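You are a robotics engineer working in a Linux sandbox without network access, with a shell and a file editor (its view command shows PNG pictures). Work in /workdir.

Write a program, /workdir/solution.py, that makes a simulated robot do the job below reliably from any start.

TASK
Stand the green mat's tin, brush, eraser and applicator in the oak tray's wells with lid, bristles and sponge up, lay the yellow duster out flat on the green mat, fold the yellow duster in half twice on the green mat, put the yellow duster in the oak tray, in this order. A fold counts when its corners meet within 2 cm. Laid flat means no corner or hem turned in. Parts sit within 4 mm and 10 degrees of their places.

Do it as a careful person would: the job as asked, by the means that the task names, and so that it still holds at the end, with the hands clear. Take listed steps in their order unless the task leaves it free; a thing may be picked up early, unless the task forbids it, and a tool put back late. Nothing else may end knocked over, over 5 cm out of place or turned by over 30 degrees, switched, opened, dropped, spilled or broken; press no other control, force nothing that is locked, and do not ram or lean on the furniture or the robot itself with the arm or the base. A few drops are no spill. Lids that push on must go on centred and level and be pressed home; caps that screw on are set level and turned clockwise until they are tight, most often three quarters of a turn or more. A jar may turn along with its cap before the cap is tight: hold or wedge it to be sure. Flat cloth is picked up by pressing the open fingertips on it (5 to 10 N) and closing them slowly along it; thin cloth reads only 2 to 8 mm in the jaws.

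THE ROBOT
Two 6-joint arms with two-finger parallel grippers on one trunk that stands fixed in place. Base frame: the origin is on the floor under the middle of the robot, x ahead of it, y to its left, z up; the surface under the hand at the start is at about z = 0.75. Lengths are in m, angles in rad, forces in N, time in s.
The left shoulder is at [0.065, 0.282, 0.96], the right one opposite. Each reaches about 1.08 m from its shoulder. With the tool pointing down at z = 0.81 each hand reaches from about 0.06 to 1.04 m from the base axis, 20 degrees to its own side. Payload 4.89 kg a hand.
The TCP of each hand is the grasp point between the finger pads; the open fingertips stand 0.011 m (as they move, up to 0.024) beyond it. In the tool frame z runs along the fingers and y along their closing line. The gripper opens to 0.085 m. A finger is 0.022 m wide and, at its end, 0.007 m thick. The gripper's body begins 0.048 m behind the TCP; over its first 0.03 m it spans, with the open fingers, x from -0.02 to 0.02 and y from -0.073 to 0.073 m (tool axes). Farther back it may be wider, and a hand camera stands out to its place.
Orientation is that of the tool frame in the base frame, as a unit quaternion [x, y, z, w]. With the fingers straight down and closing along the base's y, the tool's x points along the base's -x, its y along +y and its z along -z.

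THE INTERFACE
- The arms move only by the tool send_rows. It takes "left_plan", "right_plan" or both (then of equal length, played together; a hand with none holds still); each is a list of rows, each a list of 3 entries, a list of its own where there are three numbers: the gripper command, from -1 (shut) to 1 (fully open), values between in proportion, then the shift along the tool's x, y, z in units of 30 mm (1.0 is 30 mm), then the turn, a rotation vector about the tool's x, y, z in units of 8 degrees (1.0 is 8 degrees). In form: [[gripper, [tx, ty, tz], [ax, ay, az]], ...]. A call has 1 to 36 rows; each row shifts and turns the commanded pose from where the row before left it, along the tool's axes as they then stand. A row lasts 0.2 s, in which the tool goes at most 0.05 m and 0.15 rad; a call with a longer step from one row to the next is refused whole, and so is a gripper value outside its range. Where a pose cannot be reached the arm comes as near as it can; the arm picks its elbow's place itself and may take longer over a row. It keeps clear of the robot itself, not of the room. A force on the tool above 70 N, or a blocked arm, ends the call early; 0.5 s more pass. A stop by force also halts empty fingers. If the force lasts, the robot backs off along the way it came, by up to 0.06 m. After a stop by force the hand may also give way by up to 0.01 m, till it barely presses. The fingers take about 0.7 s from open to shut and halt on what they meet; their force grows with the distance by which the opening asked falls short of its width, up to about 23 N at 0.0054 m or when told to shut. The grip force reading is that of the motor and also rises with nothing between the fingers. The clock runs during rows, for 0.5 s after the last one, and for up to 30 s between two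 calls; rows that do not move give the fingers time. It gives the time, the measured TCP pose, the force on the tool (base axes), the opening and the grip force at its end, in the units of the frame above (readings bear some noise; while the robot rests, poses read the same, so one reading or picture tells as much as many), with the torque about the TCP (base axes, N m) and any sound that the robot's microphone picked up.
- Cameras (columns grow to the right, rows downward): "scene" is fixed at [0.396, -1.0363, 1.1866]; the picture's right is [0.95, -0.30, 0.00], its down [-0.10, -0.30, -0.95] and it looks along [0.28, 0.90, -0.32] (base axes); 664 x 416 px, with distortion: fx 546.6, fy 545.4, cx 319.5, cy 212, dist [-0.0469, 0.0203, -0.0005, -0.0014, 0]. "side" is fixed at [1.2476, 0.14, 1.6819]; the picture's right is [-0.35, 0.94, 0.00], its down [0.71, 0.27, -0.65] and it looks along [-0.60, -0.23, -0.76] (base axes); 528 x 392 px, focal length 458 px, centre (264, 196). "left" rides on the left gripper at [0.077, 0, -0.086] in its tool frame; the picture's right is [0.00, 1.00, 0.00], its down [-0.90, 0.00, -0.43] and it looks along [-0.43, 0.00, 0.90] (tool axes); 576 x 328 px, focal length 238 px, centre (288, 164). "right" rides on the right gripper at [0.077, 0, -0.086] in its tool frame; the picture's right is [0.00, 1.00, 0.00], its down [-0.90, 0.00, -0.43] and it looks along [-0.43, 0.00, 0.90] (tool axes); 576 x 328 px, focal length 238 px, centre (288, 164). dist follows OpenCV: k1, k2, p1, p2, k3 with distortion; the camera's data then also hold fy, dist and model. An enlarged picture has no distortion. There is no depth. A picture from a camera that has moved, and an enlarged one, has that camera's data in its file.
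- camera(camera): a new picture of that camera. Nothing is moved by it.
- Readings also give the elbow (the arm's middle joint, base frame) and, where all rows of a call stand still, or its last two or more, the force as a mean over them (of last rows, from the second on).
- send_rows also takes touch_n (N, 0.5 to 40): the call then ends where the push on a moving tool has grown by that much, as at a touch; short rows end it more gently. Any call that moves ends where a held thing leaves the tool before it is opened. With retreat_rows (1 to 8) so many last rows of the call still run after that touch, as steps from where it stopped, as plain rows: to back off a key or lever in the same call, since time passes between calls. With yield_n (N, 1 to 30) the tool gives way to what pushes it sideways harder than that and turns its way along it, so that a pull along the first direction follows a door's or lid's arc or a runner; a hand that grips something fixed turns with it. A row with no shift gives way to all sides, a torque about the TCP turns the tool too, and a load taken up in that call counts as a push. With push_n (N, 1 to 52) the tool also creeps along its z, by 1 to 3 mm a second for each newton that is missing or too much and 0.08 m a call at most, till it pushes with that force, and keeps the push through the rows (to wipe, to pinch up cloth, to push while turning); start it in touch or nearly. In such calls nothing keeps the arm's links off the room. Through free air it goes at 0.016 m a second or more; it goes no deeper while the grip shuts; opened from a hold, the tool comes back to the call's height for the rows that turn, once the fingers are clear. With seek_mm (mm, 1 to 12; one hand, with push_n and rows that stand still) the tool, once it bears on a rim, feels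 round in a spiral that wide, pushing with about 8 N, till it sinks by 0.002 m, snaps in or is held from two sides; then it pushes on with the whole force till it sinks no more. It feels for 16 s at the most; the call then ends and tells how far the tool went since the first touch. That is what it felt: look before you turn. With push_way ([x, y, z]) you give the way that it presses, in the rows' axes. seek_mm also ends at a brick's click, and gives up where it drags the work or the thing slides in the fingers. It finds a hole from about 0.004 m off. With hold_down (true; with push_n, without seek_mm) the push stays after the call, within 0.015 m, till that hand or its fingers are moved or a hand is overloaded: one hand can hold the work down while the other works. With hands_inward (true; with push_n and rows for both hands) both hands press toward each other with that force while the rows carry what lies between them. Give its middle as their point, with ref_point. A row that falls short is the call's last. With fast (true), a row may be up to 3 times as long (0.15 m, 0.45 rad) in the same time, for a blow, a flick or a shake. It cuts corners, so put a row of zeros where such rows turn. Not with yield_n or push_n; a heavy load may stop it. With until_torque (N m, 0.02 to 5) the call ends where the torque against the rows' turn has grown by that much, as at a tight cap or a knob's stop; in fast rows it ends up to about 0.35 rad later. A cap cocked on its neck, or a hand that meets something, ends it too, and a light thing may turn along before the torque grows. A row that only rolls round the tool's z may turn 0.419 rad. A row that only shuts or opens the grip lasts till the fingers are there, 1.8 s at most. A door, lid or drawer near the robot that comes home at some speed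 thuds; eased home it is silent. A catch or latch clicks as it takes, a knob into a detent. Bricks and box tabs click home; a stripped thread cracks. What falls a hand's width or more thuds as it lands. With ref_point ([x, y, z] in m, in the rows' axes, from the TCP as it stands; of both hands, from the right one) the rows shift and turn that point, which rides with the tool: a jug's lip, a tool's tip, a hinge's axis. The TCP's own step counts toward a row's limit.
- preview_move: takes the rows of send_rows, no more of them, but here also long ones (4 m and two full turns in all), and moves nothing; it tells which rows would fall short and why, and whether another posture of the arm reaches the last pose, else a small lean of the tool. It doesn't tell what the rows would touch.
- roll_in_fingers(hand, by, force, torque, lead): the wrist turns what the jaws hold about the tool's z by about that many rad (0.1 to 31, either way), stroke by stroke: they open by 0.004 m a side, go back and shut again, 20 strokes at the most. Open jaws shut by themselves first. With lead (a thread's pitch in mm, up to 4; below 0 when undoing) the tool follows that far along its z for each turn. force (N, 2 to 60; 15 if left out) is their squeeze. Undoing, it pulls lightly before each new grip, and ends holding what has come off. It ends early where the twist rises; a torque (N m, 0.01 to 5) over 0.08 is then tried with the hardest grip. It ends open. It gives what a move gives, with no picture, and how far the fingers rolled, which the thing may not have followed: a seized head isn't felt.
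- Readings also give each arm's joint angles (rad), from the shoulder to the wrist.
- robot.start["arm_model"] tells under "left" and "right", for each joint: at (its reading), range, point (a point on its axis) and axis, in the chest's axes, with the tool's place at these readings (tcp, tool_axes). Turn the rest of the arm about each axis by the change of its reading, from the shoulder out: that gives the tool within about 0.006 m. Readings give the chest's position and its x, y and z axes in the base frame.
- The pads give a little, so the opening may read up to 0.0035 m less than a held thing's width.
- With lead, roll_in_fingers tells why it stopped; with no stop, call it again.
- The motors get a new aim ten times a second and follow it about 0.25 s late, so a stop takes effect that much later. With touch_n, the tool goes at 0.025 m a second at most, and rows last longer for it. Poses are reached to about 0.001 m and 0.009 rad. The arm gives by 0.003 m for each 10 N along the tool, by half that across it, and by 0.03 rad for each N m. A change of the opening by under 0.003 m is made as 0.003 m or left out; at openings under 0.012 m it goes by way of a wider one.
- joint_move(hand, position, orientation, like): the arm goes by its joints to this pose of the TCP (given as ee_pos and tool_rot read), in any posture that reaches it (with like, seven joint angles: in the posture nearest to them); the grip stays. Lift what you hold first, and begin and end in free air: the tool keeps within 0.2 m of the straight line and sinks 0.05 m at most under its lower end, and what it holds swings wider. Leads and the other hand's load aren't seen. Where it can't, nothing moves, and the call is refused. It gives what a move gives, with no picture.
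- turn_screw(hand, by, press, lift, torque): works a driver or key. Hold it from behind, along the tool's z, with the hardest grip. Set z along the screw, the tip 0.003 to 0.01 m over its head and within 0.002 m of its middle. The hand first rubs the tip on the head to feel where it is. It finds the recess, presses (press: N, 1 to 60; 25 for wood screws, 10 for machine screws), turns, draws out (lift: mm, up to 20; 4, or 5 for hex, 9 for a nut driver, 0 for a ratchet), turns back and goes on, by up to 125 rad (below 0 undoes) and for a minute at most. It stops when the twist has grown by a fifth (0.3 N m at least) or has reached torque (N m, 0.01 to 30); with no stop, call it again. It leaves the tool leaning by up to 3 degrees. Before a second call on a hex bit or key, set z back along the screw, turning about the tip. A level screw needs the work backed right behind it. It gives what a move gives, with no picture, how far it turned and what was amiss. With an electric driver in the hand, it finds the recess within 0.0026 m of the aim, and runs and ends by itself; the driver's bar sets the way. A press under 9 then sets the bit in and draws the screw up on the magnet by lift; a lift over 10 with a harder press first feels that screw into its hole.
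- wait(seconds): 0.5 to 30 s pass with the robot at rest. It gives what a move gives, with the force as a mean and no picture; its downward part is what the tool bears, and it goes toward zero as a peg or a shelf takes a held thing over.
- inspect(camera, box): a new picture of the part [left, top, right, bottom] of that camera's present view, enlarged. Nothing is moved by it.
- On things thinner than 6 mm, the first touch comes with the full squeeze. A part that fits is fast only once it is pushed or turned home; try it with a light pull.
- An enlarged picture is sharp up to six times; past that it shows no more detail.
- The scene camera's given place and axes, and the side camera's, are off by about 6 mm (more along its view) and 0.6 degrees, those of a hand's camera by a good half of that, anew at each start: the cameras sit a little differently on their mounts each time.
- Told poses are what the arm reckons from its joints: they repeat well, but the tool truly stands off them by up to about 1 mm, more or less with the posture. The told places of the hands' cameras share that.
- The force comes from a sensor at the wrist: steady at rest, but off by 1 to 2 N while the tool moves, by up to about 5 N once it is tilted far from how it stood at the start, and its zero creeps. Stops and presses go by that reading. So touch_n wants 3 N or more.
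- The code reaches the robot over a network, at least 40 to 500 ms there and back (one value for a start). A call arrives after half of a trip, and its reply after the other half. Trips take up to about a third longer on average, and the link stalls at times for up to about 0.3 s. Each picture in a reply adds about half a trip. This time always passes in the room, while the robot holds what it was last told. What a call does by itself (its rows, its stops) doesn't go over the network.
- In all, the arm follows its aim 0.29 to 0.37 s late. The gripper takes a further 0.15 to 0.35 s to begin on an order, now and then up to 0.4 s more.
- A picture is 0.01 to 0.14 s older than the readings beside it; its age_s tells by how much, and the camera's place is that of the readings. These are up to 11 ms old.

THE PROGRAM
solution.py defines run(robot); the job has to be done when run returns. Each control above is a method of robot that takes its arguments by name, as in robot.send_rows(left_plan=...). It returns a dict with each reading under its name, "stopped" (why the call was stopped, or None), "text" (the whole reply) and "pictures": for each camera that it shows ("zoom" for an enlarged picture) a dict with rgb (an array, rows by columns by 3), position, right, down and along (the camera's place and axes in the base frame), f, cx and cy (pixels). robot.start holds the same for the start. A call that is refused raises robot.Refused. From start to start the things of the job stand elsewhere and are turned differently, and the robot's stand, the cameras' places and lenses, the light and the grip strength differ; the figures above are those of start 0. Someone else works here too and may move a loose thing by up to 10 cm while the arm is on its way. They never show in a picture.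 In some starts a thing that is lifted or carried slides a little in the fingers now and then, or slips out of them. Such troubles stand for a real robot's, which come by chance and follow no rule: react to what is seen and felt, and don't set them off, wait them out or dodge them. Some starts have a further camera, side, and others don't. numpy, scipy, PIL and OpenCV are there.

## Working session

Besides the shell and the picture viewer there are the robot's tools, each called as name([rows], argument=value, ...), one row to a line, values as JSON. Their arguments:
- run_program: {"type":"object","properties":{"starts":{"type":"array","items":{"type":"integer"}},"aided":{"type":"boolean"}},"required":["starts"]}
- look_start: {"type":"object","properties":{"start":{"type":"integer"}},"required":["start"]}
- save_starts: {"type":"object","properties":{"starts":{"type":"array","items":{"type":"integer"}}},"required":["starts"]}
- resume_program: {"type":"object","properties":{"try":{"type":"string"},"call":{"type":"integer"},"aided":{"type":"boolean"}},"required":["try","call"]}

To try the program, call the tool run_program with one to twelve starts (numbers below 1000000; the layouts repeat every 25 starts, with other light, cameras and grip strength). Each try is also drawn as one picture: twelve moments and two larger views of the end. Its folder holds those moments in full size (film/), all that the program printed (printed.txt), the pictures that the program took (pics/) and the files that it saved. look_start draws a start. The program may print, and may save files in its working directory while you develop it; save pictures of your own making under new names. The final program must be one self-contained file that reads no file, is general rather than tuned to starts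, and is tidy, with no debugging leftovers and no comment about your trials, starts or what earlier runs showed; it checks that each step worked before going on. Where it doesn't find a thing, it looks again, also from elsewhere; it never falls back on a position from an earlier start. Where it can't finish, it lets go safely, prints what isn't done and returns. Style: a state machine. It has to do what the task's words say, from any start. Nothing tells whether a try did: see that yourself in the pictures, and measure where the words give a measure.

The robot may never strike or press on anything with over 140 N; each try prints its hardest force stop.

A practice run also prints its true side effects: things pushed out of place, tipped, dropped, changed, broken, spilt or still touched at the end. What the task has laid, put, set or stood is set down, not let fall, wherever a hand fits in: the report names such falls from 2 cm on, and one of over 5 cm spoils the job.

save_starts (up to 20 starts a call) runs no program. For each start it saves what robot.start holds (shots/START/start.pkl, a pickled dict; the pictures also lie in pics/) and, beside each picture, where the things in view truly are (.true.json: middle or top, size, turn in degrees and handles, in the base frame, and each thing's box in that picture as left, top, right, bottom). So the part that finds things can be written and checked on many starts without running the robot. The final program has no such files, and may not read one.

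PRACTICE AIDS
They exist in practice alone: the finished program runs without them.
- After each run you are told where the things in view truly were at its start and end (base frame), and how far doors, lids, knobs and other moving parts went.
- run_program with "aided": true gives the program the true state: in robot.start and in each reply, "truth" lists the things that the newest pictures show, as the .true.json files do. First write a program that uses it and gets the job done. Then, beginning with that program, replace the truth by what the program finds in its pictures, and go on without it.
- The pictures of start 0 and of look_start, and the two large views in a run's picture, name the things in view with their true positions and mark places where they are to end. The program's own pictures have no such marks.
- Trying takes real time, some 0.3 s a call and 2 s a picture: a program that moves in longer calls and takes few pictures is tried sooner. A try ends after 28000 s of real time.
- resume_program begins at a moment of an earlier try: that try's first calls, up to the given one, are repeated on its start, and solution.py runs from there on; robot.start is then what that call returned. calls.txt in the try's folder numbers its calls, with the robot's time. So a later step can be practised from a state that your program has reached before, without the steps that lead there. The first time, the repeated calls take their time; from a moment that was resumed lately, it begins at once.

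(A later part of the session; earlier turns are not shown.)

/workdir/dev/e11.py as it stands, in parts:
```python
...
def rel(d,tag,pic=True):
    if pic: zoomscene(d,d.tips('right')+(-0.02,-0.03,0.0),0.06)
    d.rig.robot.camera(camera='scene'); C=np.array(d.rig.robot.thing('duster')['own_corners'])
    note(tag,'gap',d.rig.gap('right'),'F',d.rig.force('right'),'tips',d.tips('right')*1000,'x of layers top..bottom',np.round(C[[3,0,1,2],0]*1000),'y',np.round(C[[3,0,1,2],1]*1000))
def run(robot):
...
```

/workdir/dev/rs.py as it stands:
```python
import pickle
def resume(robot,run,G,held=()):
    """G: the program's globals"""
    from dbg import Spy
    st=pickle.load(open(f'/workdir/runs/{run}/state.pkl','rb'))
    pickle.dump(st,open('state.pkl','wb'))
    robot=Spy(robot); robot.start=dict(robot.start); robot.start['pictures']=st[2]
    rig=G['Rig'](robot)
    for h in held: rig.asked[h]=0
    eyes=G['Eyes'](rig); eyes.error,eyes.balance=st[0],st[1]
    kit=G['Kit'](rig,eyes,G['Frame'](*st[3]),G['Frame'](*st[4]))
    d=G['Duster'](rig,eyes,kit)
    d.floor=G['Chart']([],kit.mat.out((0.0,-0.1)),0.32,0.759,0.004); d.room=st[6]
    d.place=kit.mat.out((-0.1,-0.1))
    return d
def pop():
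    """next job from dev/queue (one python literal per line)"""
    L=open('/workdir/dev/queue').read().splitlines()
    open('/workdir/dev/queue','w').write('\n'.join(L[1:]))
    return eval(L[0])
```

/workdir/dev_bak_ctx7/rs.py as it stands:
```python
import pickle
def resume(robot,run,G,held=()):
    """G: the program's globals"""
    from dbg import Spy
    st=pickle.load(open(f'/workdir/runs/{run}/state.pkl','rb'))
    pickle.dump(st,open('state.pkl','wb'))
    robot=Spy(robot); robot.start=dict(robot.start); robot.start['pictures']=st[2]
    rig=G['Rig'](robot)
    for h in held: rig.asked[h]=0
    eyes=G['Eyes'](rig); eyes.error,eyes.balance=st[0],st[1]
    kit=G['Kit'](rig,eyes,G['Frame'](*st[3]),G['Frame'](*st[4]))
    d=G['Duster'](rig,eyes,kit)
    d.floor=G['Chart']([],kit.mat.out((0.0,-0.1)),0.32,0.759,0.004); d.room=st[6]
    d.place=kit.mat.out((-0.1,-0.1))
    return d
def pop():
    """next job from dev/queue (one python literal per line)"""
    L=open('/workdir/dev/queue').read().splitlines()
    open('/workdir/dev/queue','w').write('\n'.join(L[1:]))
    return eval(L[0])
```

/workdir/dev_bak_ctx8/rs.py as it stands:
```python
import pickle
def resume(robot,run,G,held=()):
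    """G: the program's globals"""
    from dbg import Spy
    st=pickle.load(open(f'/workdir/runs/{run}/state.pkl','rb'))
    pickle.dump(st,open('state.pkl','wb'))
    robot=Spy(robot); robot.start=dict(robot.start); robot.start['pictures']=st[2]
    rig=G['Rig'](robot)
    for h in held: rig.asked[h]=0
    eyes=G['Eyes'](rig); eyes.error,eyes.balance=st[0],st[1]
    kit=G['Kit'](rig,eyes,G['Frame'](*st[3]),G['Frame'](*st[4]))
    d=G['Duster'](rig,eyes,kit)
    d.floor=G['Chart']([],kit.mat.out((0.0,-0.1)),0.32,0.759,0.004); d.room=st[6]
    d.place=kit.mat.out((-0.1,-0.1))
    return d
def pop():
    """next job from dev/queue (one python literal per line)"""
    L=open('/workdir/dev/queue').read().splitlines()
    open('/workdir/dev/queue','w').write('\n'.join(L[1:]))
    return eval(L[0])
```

View /tmp/m.png

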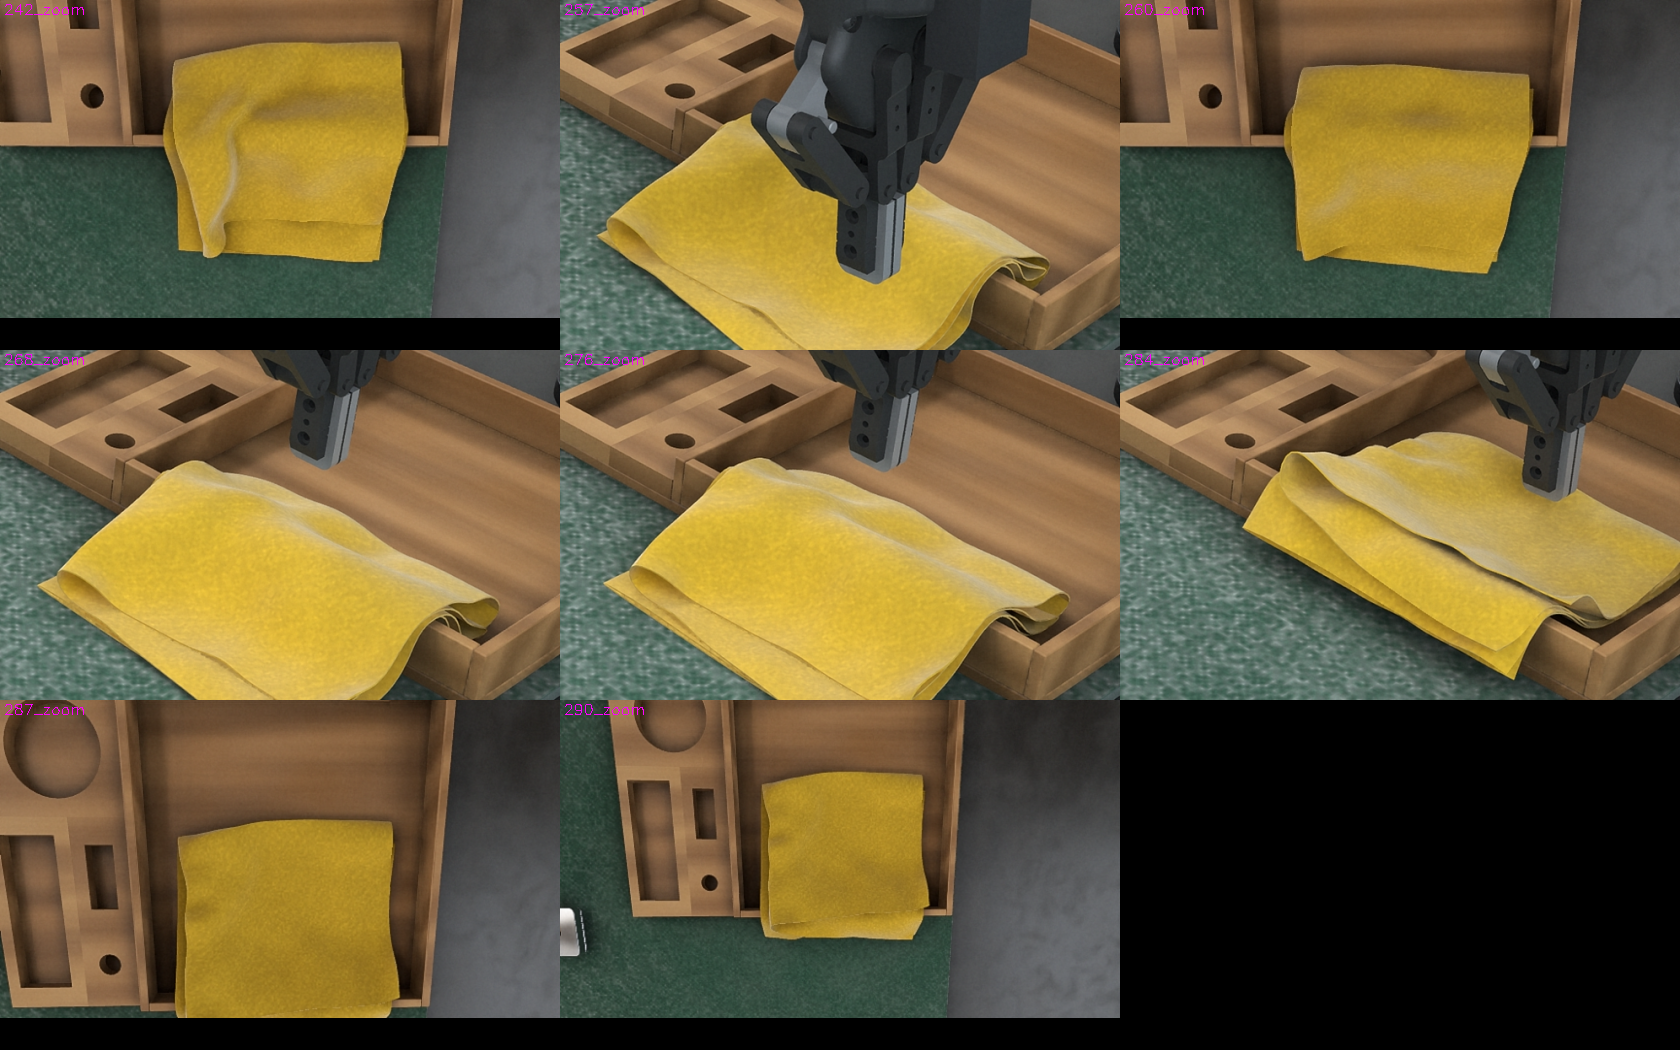

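```bash
cd /workdir
for r in 064 065 066 067 068 069; do echo == $r; cut -c1-190 runs/${r}_start20/notes.txt | sed 's/x of layers top..bottom/X/; s/ y \[.*//' ; done; ls runs/065_start20/pics | grep zoom.png | tail -5
```

```text
== 064
0 t=370 0.038 0.012 0.02 6 0
6 t=378 down gap 0.0464 F [0 0 2.1] tips [774.5 -365.7 758.3] X [639.0 630.0 635.0 634.0]
9 t=381 stroked gap 0.0464 F [1.4 0.6 3.3] tips [762.4 -365.7 758.0] X [637.0 629.0 635.0 634.0]
13 t=389 closed gap 0.0079 F [6.3 -0.4 8.7] tips [742.0 -366.1 760.9] X [630.0 622.0 630.0 633.0]
16 t=392 lifted gap 0.0035 F [0.5 -0.1 0.9] tips [739.2 -365.5 771.1] X [628.0 620.0 627.0 633.0]
19 t=395 dragged gap 0.0035 F [-0.9 0.5 0.5] tips [809.1 -364.7 771.6] X [690.0 677.0 682.0 684.0]
== 065
0 t=370 0.038 0 0.02 6 0.012
6 t=378 down gap 0.0469 F [-1.1 0.6 5.8] tips [762.7 -365.6 757.6] X [639.0 630.0 635.0 634.0]
9 t=386 closed gap 0.0024 F [5.4 0.1 8.9] tips [730.3 -366.4 760.9] X [623.0 614.0 620.0 626.0]
12 t=388 lifted gap 0.0024 F [-0.1 0.5 0] tips [726.8 -366.6 770.6] X [618.0 607.0 612.0 620.0]
15 t=391 dragged gap 0.0024 F [-0.5 0.2 0.2] tips [797.0 -365.0 770.8] X [690.0 671.0 671.0 676.0]
== 066
0 t=370 0.034 0 0 10 0
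6 t=378 down gap 0.0431 F [-1.1 0.4 10.8] tips [764.5 -365.8 758.4] X [639.0 630.0 635.0 634.0]
9 t=385 closed gap 0.0029 F [8.9 -0.4 13.1] tips [747.2 -366.4 760.9] X [639.0 628.0 633.0 634.0]
12 t=388 lifted gap 0.0024 F [0.6 -0.4 0.1] tips [742.5 -366.2 767.8] X [633.0 623.0 627.0 632.0]
15 t=390 dragged gap 0.0024 F [0.2 0.7 0.8] tips [813.2 -364.3 768.5] X [702.0 684.0 685.0 687.0]
== 067
0 t=370 0.038 0 0.06 6 0
6 t=378 down gap 0.0464 F [-1.5 0.1 5.4] tips [762.2 -365.5 757.3] X [639.0 630.0 635.0 634.0]
9 t=385 closed gap 0.0103 F [6.2 -0.3 9.3] tips [742.1 -366.2 760.5] X [636.0 624.0 628.0 632.0]
12 t=388 lifted gap 0.0033 F [0.3 -0.5 0.1] tips [738.6 -366.0 770.3] X [636.0 621.0 625.0 631.0]
15 t=390 dragged gap 0.0033 F [-0.1 0.6 0.9] tips [808.6 -365.1 770.1] X [704.0 687.0 689.0 692.0]
== 068
0 t=370 0.034 0 0.01 8 0
6 t=380 pulled gap 0 F [1.9 0.3 3.9] tips [650.8 -420.0 761.8] X [630.0 628.0 634.0 634.0]
8 t=382 pulled gap 0 F [1.1 0.5 2.8] tips [642.7 -420.3 761.6] X [622.0 620.0 634.0 634.0]
11 t=383 free gap 0 F [0.1 0.5 -0.5] tips [642.2 -420.1 790.9] X [624.0 621.0 635.0 634.0]
17 t=391 down gap 0.0429 F [-0.4 -0.1 6.9] tips [763.7 -366.1 758.7] X [624.0 621.0 635.0 634.0]
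20 t=398 closed gap 0.0068 F [6.8 0 9.8] tips [745.6 -366.8 761.0] X [625.0 619.0 634.0 633.0]
23 t=400 lifted gap 0.0033 F [0.3 0.1 0.1] tips [742.0 -366.1 769.6] X [622.0 617.0 632.0 633.0]
26 t=403 dragged gap 0.0033 F [-0.8 0 0.2] tips [812.4 -364.9 770.1] X [689.0 682.0 687.0 687.0]
== 069
0 t=370 0.042 0.02 0.01 8 0
6 t=378 down gap 0.0504 F [-0.7 -0.2 1.6] tips [780.4 -365.0 757.9] X [639.0 630.0 635.0 634.0]
9 t=381 stroked gap 0.0504 F [1.5 0.9 3] tips [760.7 -365.7 757.5] X [632.0 624.0 634.0 634.0]
13 t=391 closed gap 0.0035 F [3.6 2.7 13.4] tips [737.1 -365.1 761.0] X [626.0 619.0 631.0 633.0]
16 t=394 lifted gap 0.0033 F [0.1 0.2 -0.3] tips [735.5 -366.8 769.5] X [622.0 615.0 627.0 633.0]
19 t=396 dragged gap 0.0033 F [-0.4 0.4 0.4] tips [805.2 -364.7 769.3] X [683.0 675.0 678.0 681.0]
228_zoom.png
231_zoom.png
234_zoom.png
237_zoom.png
```

```bash
cd /workdir; ls dev/e*.py; tail -22 dev/e8.py 2>/dev/null | cut -c1-220; tail -12 runs/055_start20/notes.txt | cut -c1-160; python3 dev/pb.py 4 480 071_start7:box:360-364 071_start19:box:305-309 071_start12:box:408-412 071_start6:box:330-999 >/dev/null; python3 - <<'E'
import cv2,glob
im=cv2.imread('/tmp/m.png'); print(im.shape)
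E
```

```text
dev/e1.py
dev/e10.py
dev/e11.py
dev/e12.py
dev/e13.py
dev/e14.py
dev/e15.py
dev/e16.py
dev/e17.py
dev/e18.py
dev/e2.py
dev/e3.py
dev/e4.py
dev/e5.py
dev/e6.py
dev/e7.py
dev/e8.py
dev/e9.py
dev/ed.py
    return d.rig.robot.inspect(camera='scene',box=[int(u-1.5*s),int(v-s),int(u+1.5*s),int(v+s)])
def run(robot):
    d=resume(robot,'038_start20',globals(),held=['left']); rig=d.rig; mat=d.kit.mat
    d.eyes.busy={'left'}
    d.take_double_corner(mat.angle)
    d.eyes.busy=set()
    end=Frame(mat.out((-0.175,-0.13)),mat.angle)
    def carry(e,l,keys,f=d.carry_end):
        for k in keys:
            f(e,l,[k])
            if 0.11<k[1]<0.222: zoomscene(d,at(end.out((0.04,0)),0.82),0.12)
    d.carry_end=carry
    angle=d.fold_along(end)
    frame,size,corners=d.measure(0.11,angle,'stack')
    c=frame.out(corners[0]); d.pat(c,unit(frame.centre-c))
    frame,size,corners=d.measure(0.11,angle,'patted')
    zoomscene(d,at(frame.centre,0.77),0.08)
    def tr(rig,tag,f=truth):
        f(rig,tag); zoomscene(d,d.tips('right')-0.03*UP,0.12)
    globals()['truth']=tr
    d.put_away(frame,size)
    frame,size,corners=d.measure(0.11,angle,'tray')
24 t=346 down [0.6454 -0.3094 0.7775] [0.6674 -0.4252 0.7772]
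25 t=346    TRUTH down [[647 -435 798] [635 -440 761] [634 -441 760] [649 -432 797]] open 0.26 top 0.803 d01 12 23 30 02 13 [39 2 41 4 41 39]
30 t=356 stack box [0.7013 -0.3669] 1.136 [149.5 148.1] corners [[-2.671 -5.079] [-2.035 -0.7877] [-1.375 0.5562] [-0.5794 -2.908]] fill 1
31 t=356    TRUTH stack [[631 -436 764] [635 -442 760] [634 -441 760] [640 -436 770]] open 0.27 top 0.779 d01 12 23 30 02 13 [8 1 13 11 7 13]
39 t=369 patted box [0.7013 -0.367] 1.192 [149.7 148.2] corners [[-1.673 -5.192] [-2.152 -0.4638] [-1.209 0.6394] [-1.761 -2.321]] fill 1.001
40 t=369    TRUTH patted [[630 -437 763] [635 -442 760] [634 -441 760] [639 -438 768]] open 0.26 top 0.779 d01 12 23 30 02 13 [8 1 10 10 6 10]
47 t=383 edge right 0.0024 [0.7365 -0.367 0.7871]
48 t=383    TRUTH pinched [[620 -439 762] [624 -444 761] [629 -444 760] [638 -437 766]] open 0.24 top 0.79 d01 12 23 30 02 13 [6 5 13 19 10 16]
53 t=391    TRUTH hanging [[959 -161 783] [954 -146 779] [950 -141 778] [967 -166 815]] open 0.08 top 0.944 d01 12 23 30 02 13 [16 6 48 33 22 43]
57 t=398    TRUTH in [[990 -104 769] [993 -100 766] [940 -112 766] [991 -66 771]] open 0.25 top 0.802 d01 12 23 30 02 13 [6 54 69 38 51 34]
64 t=407 tray box [0.9125 -0.0388] 9.192 [150.2 157.7] corners [[2.336 -2.658] [-7.354 1.095] [-3.499 -7.306] [-5.136 -4.713]] fill 0.9931
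65 t=407    TRUTH tray [[990 -104 769] [993 -100 766] [940 -112 766] [993 -65 770]] open 0.26 top 0.798 d01 12 23 30 02 13 [6 54 71 39 51 35]
(273, 1920, 3)
```

View /tmp/m.png

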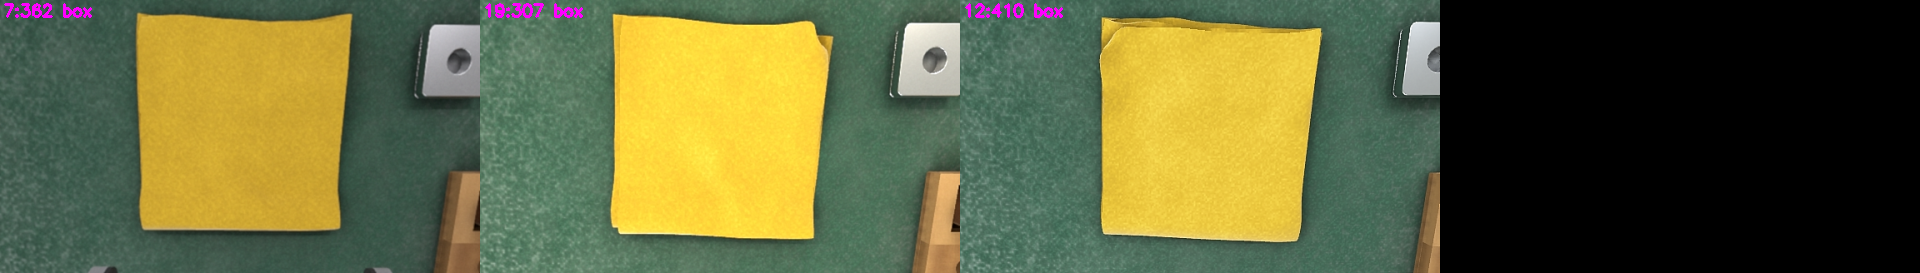

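```bash
cd /workdir; for r in 058 059 060 061 062 063; do echo == $r; grep -v "box" runs/${r}_start20/notes.txt | cut -c1-105 | head -9; done; sed -n 8,40p dev/e10.py | cut -c1-200
```

```text
== 058
0 t=370 sled [0.038 0.02 6 0.004 0.025 0 0 0.05]
4 t=378 torque [0.02 0.12 -0.01] [-0.3 -0.3 6.6]
5 t=385 closed 0.0077 [5.4 -0.7 8.8]
6 t=386 gap 0.0053
7 t=386 tips [0.7402 -0.3663 0.7612] 0.0053
8 t=386    TRUTH pinched [[622 -437 762] [626 -442 761] [632 -442 759] [634 -438 767]] open 0.24 top 0.78
10 t=390 tips [0.8579 -0.3169 0.7865] 0.0024
11 t=390    TRUTH mid [[775 -433 764] [777 -437 760] [780 -436 760] [792 -425 768]] open 0.24 top 0.807 d
13 t=394 tips [0.9067 -0.1986 0.7862] 0.0024
== 059
0 t=370 sled [0.038 0.02 6 0.004 0.025 0.45 0 0.055]
4 t=378 torque [-0.13 0.06 -0.02] [-1.5 0.7 7.2]
5 t=385 closed 0.0077 [5.7 0.4 8.4]
6 t=386 gap 0.0055
7 t=386 tips [0.7405 -0.3662 0.7614] 0.0055
8 t=386    TRUTH pinched [[623 -438 762] [627 -443 761] [633 -442 759] [635 -440 767]] open 0.24 top 0.78
10 t=390 tips [0.8577 -0.3175 0.787] 0.0024
11 t=390    TRUTH mid [[772 -432 764] [774 -437 760] [776 -436 760] [791 -425 767]] open 0.24 top 0.804 d
13 t=394 tips [0.9063 -0.1991 0.7872] 0.0024
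== 060
0 t=370 sled [0.038 0.02 6 0.004 0.008 0 0 0.055]
4 t=378 torque [0.07 0.01 -0.02] [-1 -0.6 5.6]
5 t=385 closed 0.0073 [5.5 0.2 8.9]
6 t=386 gap 0.0053
7 t=386 tips [0.7401 -0.3665 0.7615] 0.0053
8 t=386    TRUTH pinched [[622 -437 762] [626 -442 761] [632 -442 759] [633 -438 767]] open 0.24 top 0.78
10 t=390 tips [0.8579 -0.3177 0.7707] 0.0029
11 t=390    TRUTH mid [[770 -435 764] [772 -439 760] [774 -439 760] [788 -427 767]] open 0.24 top 0.791 d
13 t=394 tips [0.9069 -0.199 0.7716] 0.0024
== 061
0 t=370 sled [0.028 0.02 6 0.004 0.012 0 0 0.06]
4 t=378 torque [-0.07 0.01 -0.01] [-0.9 0.4 6.4]
5 t=384 closed 0.0108 [5.6 -0.8 9.5]
6 t=386 gap 0.0108
7 t=386 tips [0.7503 -0.3657 0.7609] 0.0108
8 t=386    TRUTH pinched [[629 -437 763] [634 -442 760] [633 -441 759] [638 -438 768]] open 0.24 top 0.78
10 t=389 tips [0.8606 -0.3205 0.7733] 0.0103
11 t=389    TRUTH mid [[759 -430 764] [762 -434 760] [761 -434 760] [776 -424 768]] open 0.25 top 0.789 d
13 t=393 tips [0.9075 -0.2091 0.7745] 0.0029
== 062
0 t=370 sled [0.038 0.02 6 0.004 0.015 0 0 0.06]
4 t=378 torque [0.02 0.12 -0.01] [-0.3 -0.3 6.6]
5 t=385 closed 0.0077 [5.4 -0.7 8.8]
6 t=386 gap 0.0053
7 t=386 tips [0.7402 -0.3663 0.7612] 0.0053
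8 t=386    TRUTH pinched [[622 -437 762] [626 -442 761] [632 -442 759] [634 -438 767]] open 0.24 top 0.78
10 t=390    TRUTH mid [[771 -433 764] [773 -437 760] [776 -437 760] [790 -426 768]] open 0.24 top 0.798 d
14 t=400 tips [0.9065 0.03517 0.7728] 0.0024
15 t=400    TRUTH in [[979 -91 770] [984 -92 767] [984 -90 766] [981 -72 775]] open 0.25 top 0.792 d01 12
== 063
0 t=370 sled [0.048 0.02 6 0.004 0.015 0 0 0.05]
4 t=378 torque [-0.07 -0.06 0] [-0.9 0.4 3.9]
6 t=387 closed 0.0073 [6.4 -0.5 9.5]
7 t=389 gap 0.0044
8 t=389 tips [0.7305 -0.3662 0.7625] 0.0044
9 t=389    TRUTH pinched [[617 -437 762] [621 -442 760] [629 -443 759] [634 -438 765]] open 0.23 top 0.79
11 t=393    TRUTH mid [[766 -429 765] [769 -434 760] [772 -434 760] [797 -417 766]] open 0.24 top 0.808 d
15 t=402 tips [0.9063 0.02512 0.7754] 0.0024
16 t=402    TRUTH in [[978 -103 772] [983 -104 766] [983 -102 766] [983 -68 773]] open 0.25 top 0.811 d01
def tr(d,tag):
    zoomscene(d,d.tips('right')-0.02*UP,0.11); note('tips',d.tips('right'),d.rig.gap('right')); return truth(d.rig,tag)
def sled(d,stack,size,bite,tilt,push,step,h,lean,aside,last):
    rig=d.rig; hand='right'; way=-stack.axes[0]; e=stack.out((size[0]/2,aside)); yaw=stack.angle-math.pi/2
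    gap=bite+0.008
    d.touch_down({hand: pinch_pose(hand, e + way * (bite - gap / 2), yaw, MAT_Z+0.005, gap, way * tilt)[0]}, gap)
    rig.play({hand: [rig.aim[hand]] * 4}, push_n=push); note('torque',rig.reply['right_torque'],rig.force(hand))
    p, rot = rig.aim[hand]; p=p-UP*push*0.0003
    gaps=list(np.repeat(list(np.linspace(gap,0.012,round((gap-0.012)/step)+1)[1:])+[0.0],3))+[0.0]*2
    path = [(p + at(way, -tilt) * (gap - g) / 2 - rot[:, 2] * (fingertip(g) - fingertip(gap)), rot) for g in gaps]
    rig.play({hand: path}, {hand: gaps}); note('closed',rig.gap(hand),rig.force(hand))
    d.shift([hand], *[0.004 * UP] * 3); note('gap',rig.gap(hand))
    tr(d,'pinched')
    box = Frame(d.kit.tray.out(COMPARTMENT), d.kit.tray.angle + math.pi / 2)
    t0=d.tips(hand)[:2]
    R=box.into(t0)[1]+aside; s0=box.into(t0)[0]+R
    P=lambda xy,z,a,l: leant(hand, at(xy, z), a - math.pi / 2, -l * along(a))[0]
    arc=[]
    for k,a in enumerate(np.linspace(0,math.pi/2,13)[1:]):
        xy=box.out((s0-R*math.cos(a),R-R*math.sin(a)-aside))
        f=min(1,(k+1)/2)
        arc.append(P(xy,MAT_Z+0.005+f*h,stack.angle+max(0,a-0.3*min(1,a/0.5)),lean*f))
    d.move({hand:arc[:6]},0.012); truth(rig,'mid')
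    d.move({hand:arc[6:]},0.012); pass
    B=lambda s,z,l:P(box.out((s,-aside)),z,box.angle,l)
    top=max(MAT_Z+h,WALL_Z+0.018)
    d.move({hand:[B(-0.125,top,lean),B(-0.06,top,lean)]},0.012); pass
    d.move({hand:[B(0.0,top-0.005,lean),B(last-0.01,0.785,lean),B(last,0.775,lean)]},0.012); tr(d,'in')
    rig.fingers([hand], [0.02]);  d.shift([hand], at(0.005 * box.axes[0], 0.03), at(0.005 * box.axes[0], 0.08))
def stroke(d,frame,size,back,side,push,length):
    rig=d.rig; hand='right'
    xy=frame.out((size[0]/2-side,-size[1]/2+back)); way=-frame.axes[1]
    d.eyes.travel({hand:pinch_pose(hand,xy,0.0,FLOOR_Z+0.035,0.0)[0]},0.0)
```

```bash
cd /workdir
cat dev/offc.py; cat dev/p2_vision.py
```

```text
from off import *
from p8_duster import *
import pickle,subprocess
def state(run): return pickle.load(open(f'/workdir/runs/{run}/state.pkl','rb'))
def picat(run,call,hand=None,st=None):
    L=[l.split() for l in open(f'/workdir/runs/{run}/log.txt') if l.split()[1] in('camera','inspect')]
    fs=sorted([f for f in glob.glob(f'/workdir/runs/{run}/pics/*.png') if '/000_' not in f],key=lambda f:int(f.split('/')[-1].split('_')[0]))[-len(L):]
    k=max(i for i,l in enumerate(L) if int(l[0])<=call and 'scene' not in l[3])
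    h='left' if 'left' in L[k][3] else 'right'; s=state(st or run)
    return Picture(data(fs[k]),s[0][h],s[1][h])
def draw(o,marks=(),txt=''):
    ch=o.blob.chart; im=np.ascontiguousarray(np.clip(ch.rgb,0,255).astype(np.uint8))
    ix=lambda p:tuple(int(round(v)) for v in ((np.array(p)-ch.origin)/ch.cell)[::-1])
    for p in o.line[::2]: im[ix(p)[::-1]]=(255,0,0)
    for p,t in marks: cv2.circle(im,ix(p),3,(0,255,255),1); cv2.putText(im,t,ix(p),0,0.4,(255,255,255))
    cv2.putText(im,txt,(3,15),0,0.5,(255,0,255),1)
    return im
from p1_motion import *  # build: drop


# ---------------------------------------------------------------- pictures

class Picture:
    """A hand camera's picture. `error` is the shift and turn by which the camera sits off its mount."""

    def __init__(self, data, error, balance=1.0, gap=OPEN):
        self.rgb = np.asarray(data["rgb"], np.float32)[..., :3] * np.float32(balance)
        self.f, self.middle = data["f"], np.array([data["cx"], data["cy"]])
        self.told = np.array(data["position"]), np.column_stack([data[k] for k in ("right", "down", "along")])
        self.correct(error)
        self.free = np.zeros(self.rgb.shape[:2], np.uint8)
        self.free[1:-1, 1:-1] = 1
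        tip, inner = fingertip(gap) + 0.005, gap / 2 - 0.005
        pad = [(x, y, z) for x in (-0.016, 0.016) for y in (inner, inner + 0.023) for z in (tip, tip - 0.045)]
        link = [(x, y, z) for x in (-0.02, 0.02) for y, z in ((inner + 0.036, tip - 0.033), (0.085, -0.045))]
        for side in (-1, 1):
            for part in (pad, link + pad[1::2]):
                local = (np.array(part) * [1, side, 1] - CAMERA_AT) @ CAMERA_AXES
                corners = np.int32(self.middle + self.f * local[:, :2] / local[:, 2:])
                cv2.fillConvexPoly(self.free, cv2.convexHull(corners), 0)

    def correct(self, error):
        position, axes = self.told
        self.position, self.axes = position + axes @ error[:3], axes @ turn(error[3:])

    def pixels(self, points):
        local = (np.asarray(points) - self.position) @ self.axes
        return self.middle + self.f * local[..., :2] / np.maximum(local[..., 2:], 1e-3)

    def rays(self, pixels):
        flat = (np.asarray(pixels) - self.middle) / self.f
        return np.concatenate([flat, np.ones_like(flat[..., :1])], -1) @ self.axes.T

    def ground(self, pixels, z):
        rays = self.rays(pixels)
        return self.position + rays * ((z - self.position[2]) / rays[..., 2])[..., None]

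    def sample(self, points):
        """Colours at a grid of points, and which of these are in view, past the fingers."""
        columns, rows = np.moveaxis(np.clip(self.pixels(points) - 0.5, -9, 9999).astype(np.float32), -1, 0)
        return (cv2.remap(self.rgb, columns, rows, cv2.INTER_LINEAR, borderMode=cv2.BORDER_REPLICATE),
                cv2.remap(self.free, columns, rows, cv2.INTER_NEAREST) > 0)


def white_balance(rgb):
    """Channel gains that make a room's commonest tint, that of its table, walls and floor, grey."""
    level = np.log(cv2.blur(rgb, (5, 5))[:200:3, ::3].reshape(-1, 3) + 4.0)
    tints, tint = level - level[:, 1:2], np.zeros(3)
    for window in (0.25, 0.15, 0.1, 0.1):
        tint = np.median(tints[np.abs(tints - tint).max(1) < window], 0)
    return np.exp(-tint)


def tints(rgb):
    """The log ratios of red and of blue to green, which the light changes little, and the green itself."""
    red, green, blue = np.moveaxis(np.log(cv2.GaussianBlur(rgb, (0, 0), 0.8) + 4.0), -1, 0)
    return red - green, blue - green, np.exp(green)


def is_yellow(warm, cool):
    return (cool < -0.58) & (warm > -0.05) & (warm < 0.5) & (cool + warm < -0.4)


class Chart:
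    """Pictures laid out from above on the level z, sorted by colour; rows run along x, columns along y."""

    def __init__(self, pictures, centre, half, z, cell):
        self.origin, self.cell, self.z = np.asarray(centre)[:2] - half, cell, z
        shape = np.round(2 * np.ones(2) * half / cell).astype(int) + 1
        self.xy = self.place(np.moveaxis(np.indices(shape), 0, -1))
        self.rgb, self.seen = np.zeros((*shape, 3), np.float32), np.zeros(shape, bool)
        for picture in pictures:
            rgb, seen = picture.sample(np.dstack([self.xy, np.full(shape, z)]))
            self.rgb[~self.seen] = rgb[~self.seen]
            self.seen |= seen
        seen, (warm, cool, light) = self.seen, tints(self.rgb)
        self.warm, self.cool, self.light = warm, cool, light
        self.green = seen & (warm < -0.11) & (cool < 0.0)
        self.red = seen & (warm > 0.55) & (cool > -0.35)
        self.yellow = seen & is_yellow(warm, cool)
        self.wood = seen & (warm > 0.11) & (warm < 0.55) & (cool < -0.18) & ~self.yellow
        self.grey = seen & (warm > -0.11) & (warm < 0.16) & (np.abs(cool + 0.03) < 0.2)
        usual = np.median(light[self.green]) if self.green.sum() > 200 else 80.0
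        dim = cv2.GaussianBlur(light, (0, 0), 0.002 / cell) < 1.15 * usual
        darkest = cv2.erode(np.where(self.grey, cv2.blur(light, (3, 3)), 255), self.disc(0.012))
        self.pale = self.grey & (light > min(1.6 * usual, 200))
        self.black = self.grey & (light < 1.3 * darkest) & (light < 1.4 * usual)
        self.bare = self.green | (self.grey & dim)

    @property
    def bristly(self):
        level = np.uint8(40 * np.log(self.rgb[..., 1] + 8))
        window = 2 * round(0.0045 / self.cell) + 1
        rough = cv2.GaussianBlur(25 * np.float32(cv2.absdiff(level, cv2.medianBlur(level, window))), (0, 0), window / 6)
        return self.seen & (cv2.medianBlur(np.uint8(np.clip(rough, 0, 255)), window) > 45) & ~self.green & ~self.red

    def place(self, index):
        return self.origin + self.cell * np.asarray(index, float)

    def value(self, layer, xy):
        index = np.moveaxis((np.asarray(xy) - self.origin) / self.cell, -1, 0)
        flat = ndimage.map_coordinates(layer.astype(np.float32), index.reshape(2, -1), order=1)
        return flat.reshape(index.shape[1:])

    def disc(self, radius):
        size = 2 * max(1, round(radius / self.cell)) + 1
        return cv2.getStructuringElement(cv2.MORPH_ELLIPSE, (size, size))

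    def blobs(self, mask, close=0.0, trim=0.0):
        """The mask's filled patches, with gaps closed and thin parts trimmed, the largest first."""
        mask = mask.astype(np.uint8)
        if close:
            mask = cv2.morphologyEx(mask, cv2.MORPH_CLOSE, self.disc(close))
        mask = ndimage.binary_fill_holes(mask).astype(np.uint8)
        if trim:
            mask = cv2.morphologyEx(mask, cv2.MORPH_OPEN, self.disc(trim))
        labels, count = ndimage.label(mask)
        order = np.argsort(-np.bincount(labels.ravel())[1:])[:12]
        return [Blob(self, labels == k + 1) for k in order] if count else []


class Blob:
    """A patch of a chart, with its outline and the smallest rectangle round it."""

    def __init__(self, chart, mask):
        self.chart, self.mask = chart, mask
        self.area = float(mask.sum()) * chart.cell ** 2
        self.centre = chart.xy[mask].mean(0)
        contour = max(cv2.findContours(mask.astype(np.uint8), cv2.RETR_EXTERNAL, cv2.CHAIN_APPROX_NONE)[0], key=len)
        self.outline = chart.place(contour[:, 0, ::-1])
        box = chart.place(cv2.boxPoints(cv2.minAreaRect(contour))[:, ::-1])
        short, long = sorted([box[1] - box[0], box[2] - box[1]], key=np.linalg.norm)
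        self.frame = Frame(box.mean(0), heading(long))
        self.length, self.width = (float(np.linalg.norm(side)) + chart.cell for side in (long, short))
        self.whole = bool(ndimage.binary_erosion(chart.seen, iterations=2)[mask].all())


class Frame:
    """A place and heading on the table."""

    def __init__(self, centre, angle):
        self.centre, self.angle = np.array(centre, float), float(angle)
        self.axes = np.array([along(angle), across(along(angle))])

    def out(self, local):
        return self.centre + np.asarray(local) @ self.axes

    def into(self, xy):
        return (np.asarray(xy) - self.centre) @ self.axes.T
```

```bash
cd /workdir/dev; wc -l p*.py; cat build.py; cat p1_motion.py
```

```text
  188 p1_motion.py
  152 p2_vision.py
  187 p3_shapes.py
   94 p4_eyes.py
  246 p5_kit.py
  111 p6_outline.py
  205 p7_cloth.py
  382 p8_duster.py
  163 p9_job.py
    8 pa.py
   30 pb.py
   40 pc.py
    8 pic.py
 1814 total
import sys,glob,re
final='final' in sys.argv
out=''
for f in sorted(glob.glob('/workdir/dev/p[0-9]*.py')):
    if 'p9' in f and len(sys.argv)>1 and not final: f='/workdir/dev/'+sys.argv[1]
    lines=[l for l in open(f) if '# build: drop' not in l and not(final and '# dbg' in l)]
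    out+='\n\n'+''.join(lines).strip('\n')+'\n'
out=out.lstrip('\n')
if not final: out='import sys; sys.path.insert(0,"/workdir/dev")\nfrom dbg import *\n'+out
open('/workdir/solution.py','w').write(out); compile(out,'solution.py','exec'); print(len(out.splitlines()),'lines')
import contextlib
import math

import cv2
import numpy as np
from scipy import ndimage, optimize
from scipy.spatial.transform import Rotation

# ---------------------------------------------------------------- geometry

HANDS = ("left", "right")
OTHER = {"left": "right", "right": "left"}
SIDE = {"left": 1.0, "right": -1.0}
SHOULDER = {h: np.array([0.06, 0.42 * SIDE[h], 0.96]) for h in HANDS}
WRIST_OFFSET, WRIST_LINK, TOOL_LENGTH = 0.134, 0.100, 0.242
MAX_SPAN = 0.800            # shoulder to wrist, a little short of a straight elbow
MAX_ROLL = 2.95             # of the last joint
OPEN = 0.085
UP = np.array([0.0, 0.0, 1.0])
CAMERA_AT = np.array([0.077, 0.0, -0.086])
CAMERA_AXES = Rotation.from_euler("zy", [math.pi / 2, -0.445]).as_matrix()   # right, down, along
CAMERA_PITCH = 0.445  # build: drop


def unit(v):
    v = np.asarray(v, float)
    return v / max(np.linalg.norm(v), 1e-12)


def capped(v, length):
    return unit(v) * min(np.linalg.norm(v), length)


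def heading(v):
    return math.atan2(v[1], v[0])


def along(angle):
    return np.array([math.cos(angle), math.sin(angle)])


def across(v):
    return np.array([-v[1], v[0]])


def at(xy, z):
    return np.array([xy[0], xy[1], z])


def wrap(angle, period=2 * math.pi):
    return (angle + period / 2) % period - period / 2


def apart(a, b):
    return float(np.linalg.norm(np.asarray(a) - np.asarray(b)))


def turn(rotvec):
    return Rotation.from_rotvec(rotvec).as_matrix()


def tool(yaw=0.0, lean=(0.0, 0.0)):
    """Fingers down, camera behind the heading `yaw`, then the tips leant along `lean` (rad)."""
    return turn([lean[1], -lean[0], 0.0]) @ turn(UP * yaw) @ np.diag([-1.0, 1.0, -1.0])


def fingertip(gap):
    """How far the fingertips stand beyond the TCP at this opening."""
    return float(np.interp(gap, [0, 0.02, 0.04, 0.06, OPEN], [0.0239, 0.0241, 0.0222, 0.0187, 0.011]))


def posture(hand, p, rot):
    """Shoulder-to-wrist span, last joint's angle and distance from the wrist's singularity."""
    w = p - TOOL_LENGTH * rot[:, 2] - SHOULDER[hand]
    swing = heading(w) + SIDE[hand] * math.asin(min(1.0, WRIST_OFFSET / math.hypot(w[0], w[1])))
    ahead, normal = at(along(swing), 0), at(across(along(swing)), 0)
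    link = np.cross(rot[:, 2], normal)
    freedom = np.linalg.norm(link)
    elbow_side = w - WRIST_LINK * link / freedom
    roll = math.atan2(link @ rot[:, 1], -link @ rot[:, 0])
    return math.hypot(elbow_side @ ahead, elbow_side[2]), roll, freedom


def reachable(hand, p, rot):
    span, roll, freedom = posture(hand, p, rot)
    return 0.2 < span <= MAX_SPAN and abs(roll) <= MAX_ROLL and freedom > 0.3


def outward(hand, p):
    return unit((np.asarray(p)[:2] - SHOULDER[hand][:2]))


def reaching(hand, p, yaw, lean=(0.0, 0.0)):
    """The tool's axes for `yaw` and `lean`, leant outward as far as it takes to reach p."""
    for extra in np.arange(0.0, 1.5, 0.02):
        rot = tool(yaw, np.asarray(lean) + extra * outward(hand, p))
        if posture(hand, p, rot)[0] <= MAX_SPAN:
            break
    return rot


def segment(hand, start, goal, step, rows=None):
    """Poses on the straight way between two poses, rolling the way that the last joint allows."""
    (p, rot), (q, end) = start, goal
    axis = np.cross(rot[:, 2], end[:, 2])
    swing = unit(axis) * math.atan2(np.linalg.norm(axis), rot[:, 2] @ end[:, 2])
    rest = (turn(swing) @ rot).T @ end
    twist = math.atan2(rest[1, 0], rest[0, 0])
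    rolled = posture(hand, q, end)[1] - posture(hand, p, rot)[1]
    twist += 2 * math.pi * round((rolled - twist) / (2 * math.pi))
    angle = math.hypot(np.linalg.norm(swing), twist)
    n = rows or max(1, math.ceil(apart(p, q) / step), math.ceil(angle / 0.14))
    return [(p + (q - p) * k / n, turn(swing * k / n) @ rot @ turn(UP * twist * k / n))
            for k in range(1, n + 1)]


# ---------------------------------------------------------------- the robot

class Setback(Exception):
    """A step did not turn out as planned."""


class Rig:
    """Absolute moves and pictures on top of the robot's relative rows."""

    def __init__(self, robot):
        self.robot = robot
        self.reply = robot.start
        self.aim = {h: self.pose(h) for h in HANDS}
        self.asked = {h: min(OPEN, self.gap(h)) for h in HANDS}

    def pose(self, hand):
        return (np.array(self.reply[hand + "_ee_pos"], float),
                Rotation.from_quat(self.reply[hand + "_tool_rot"]).as_matrix())

    def gap(self, hand):
        return float(self.reply[hand + "_finger_gap"])

    def force(self, hand):
        return np.array(self.reply[hand + "_wrist_force"], float)

    def play(self, paths, gaps=None, **options):
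        """Run lists of poses (and openings), one row each; returns why it stopped, or None."""
        count = max(len(path) for path in paths.values())
        for first in range(0, count, 36):
            plans = {}
            for hand, path in paths.items():
                plans[hand + "_plan"] = plan = []
                for k in range(first, min(first + 36, count)):
                    (p, rot), (q, end) = self.aim[hand], path[min(k, len(path) - 1)]
                    if gaps and hand in gaps:
                        self.asked[hand] = gaps[hand][min(k, len(gaps[hand]) - 1)]
                    shift, twist = capped(rot.T @ (q - p), 0.049), capped(Rotation.from_matrix(rot.T @ end).as_rotvec(), 0.149)
                    plan.append([float(np.clip(2 * self.asked[hand] / OPEN - 1, -1, 1)),
                                 (shift / 0.03).tolist(), (twist / math.radians(8)).tolist()])
                    self.aim[hand] = (p + rot @ shift, rot @ turn(twist))
            self.reply = self.robot.send_rows(**plans, **options)
            stopped = self.reply["stopped"]
            for hand in paths:
                if stopped or "push_n" in options or apart(self.aim[hand][0], self.pose(hand)[0]) > 0.006:
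                    self.aim[hand] = self.pose(hand)
            if stopped:
                return stopped
        return None

    def route(self, ways, step=0.045):
        """Rows through each hand's list of poses; the hands pass their poses together."""
        paths = {hand: [] for hand in ways}
        for k in range(max(len(poses) for poses in ways.values())):
            legs = {hand: (paths[hand][-1] if paths[hand] else self.aim[hand], poses[min(k, len(poses) - 1)])
                    for hand, poses in ways.items()}
            rows = max(len(segment(hand, *leg, step)) for hand, leg in legs.items())
            for hand, leg in legs.items():
                paths[hand] += segment(hand, *leg, step, rows)
        return paths

    def go(self, hand, *poses, step=0.045, gap=None, **options):
        return self.play(self.route({hand: poses}, step), None if gap is None else {hand: [gap]}, **options)

    def fingers(self, hands, gaps):
        return self.play({h: [self.aim[h]] * len(gaps) for h in hands}, {h: gaps for h in hands})

    def settle(self, hand, pose):
        """Brings the hand to a pose and takes out most of what the arm sags by."""
        self.go(hand, pose, pose, pose, pose)
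        miss = pose[0] - self.pose(hand)[0]
        if 0.0005 < np.linalg.norm(miss) < 0.006:
            self.go(hand, *[(pose[0] + 0.7 * miss, pose[1])] * 3)
```

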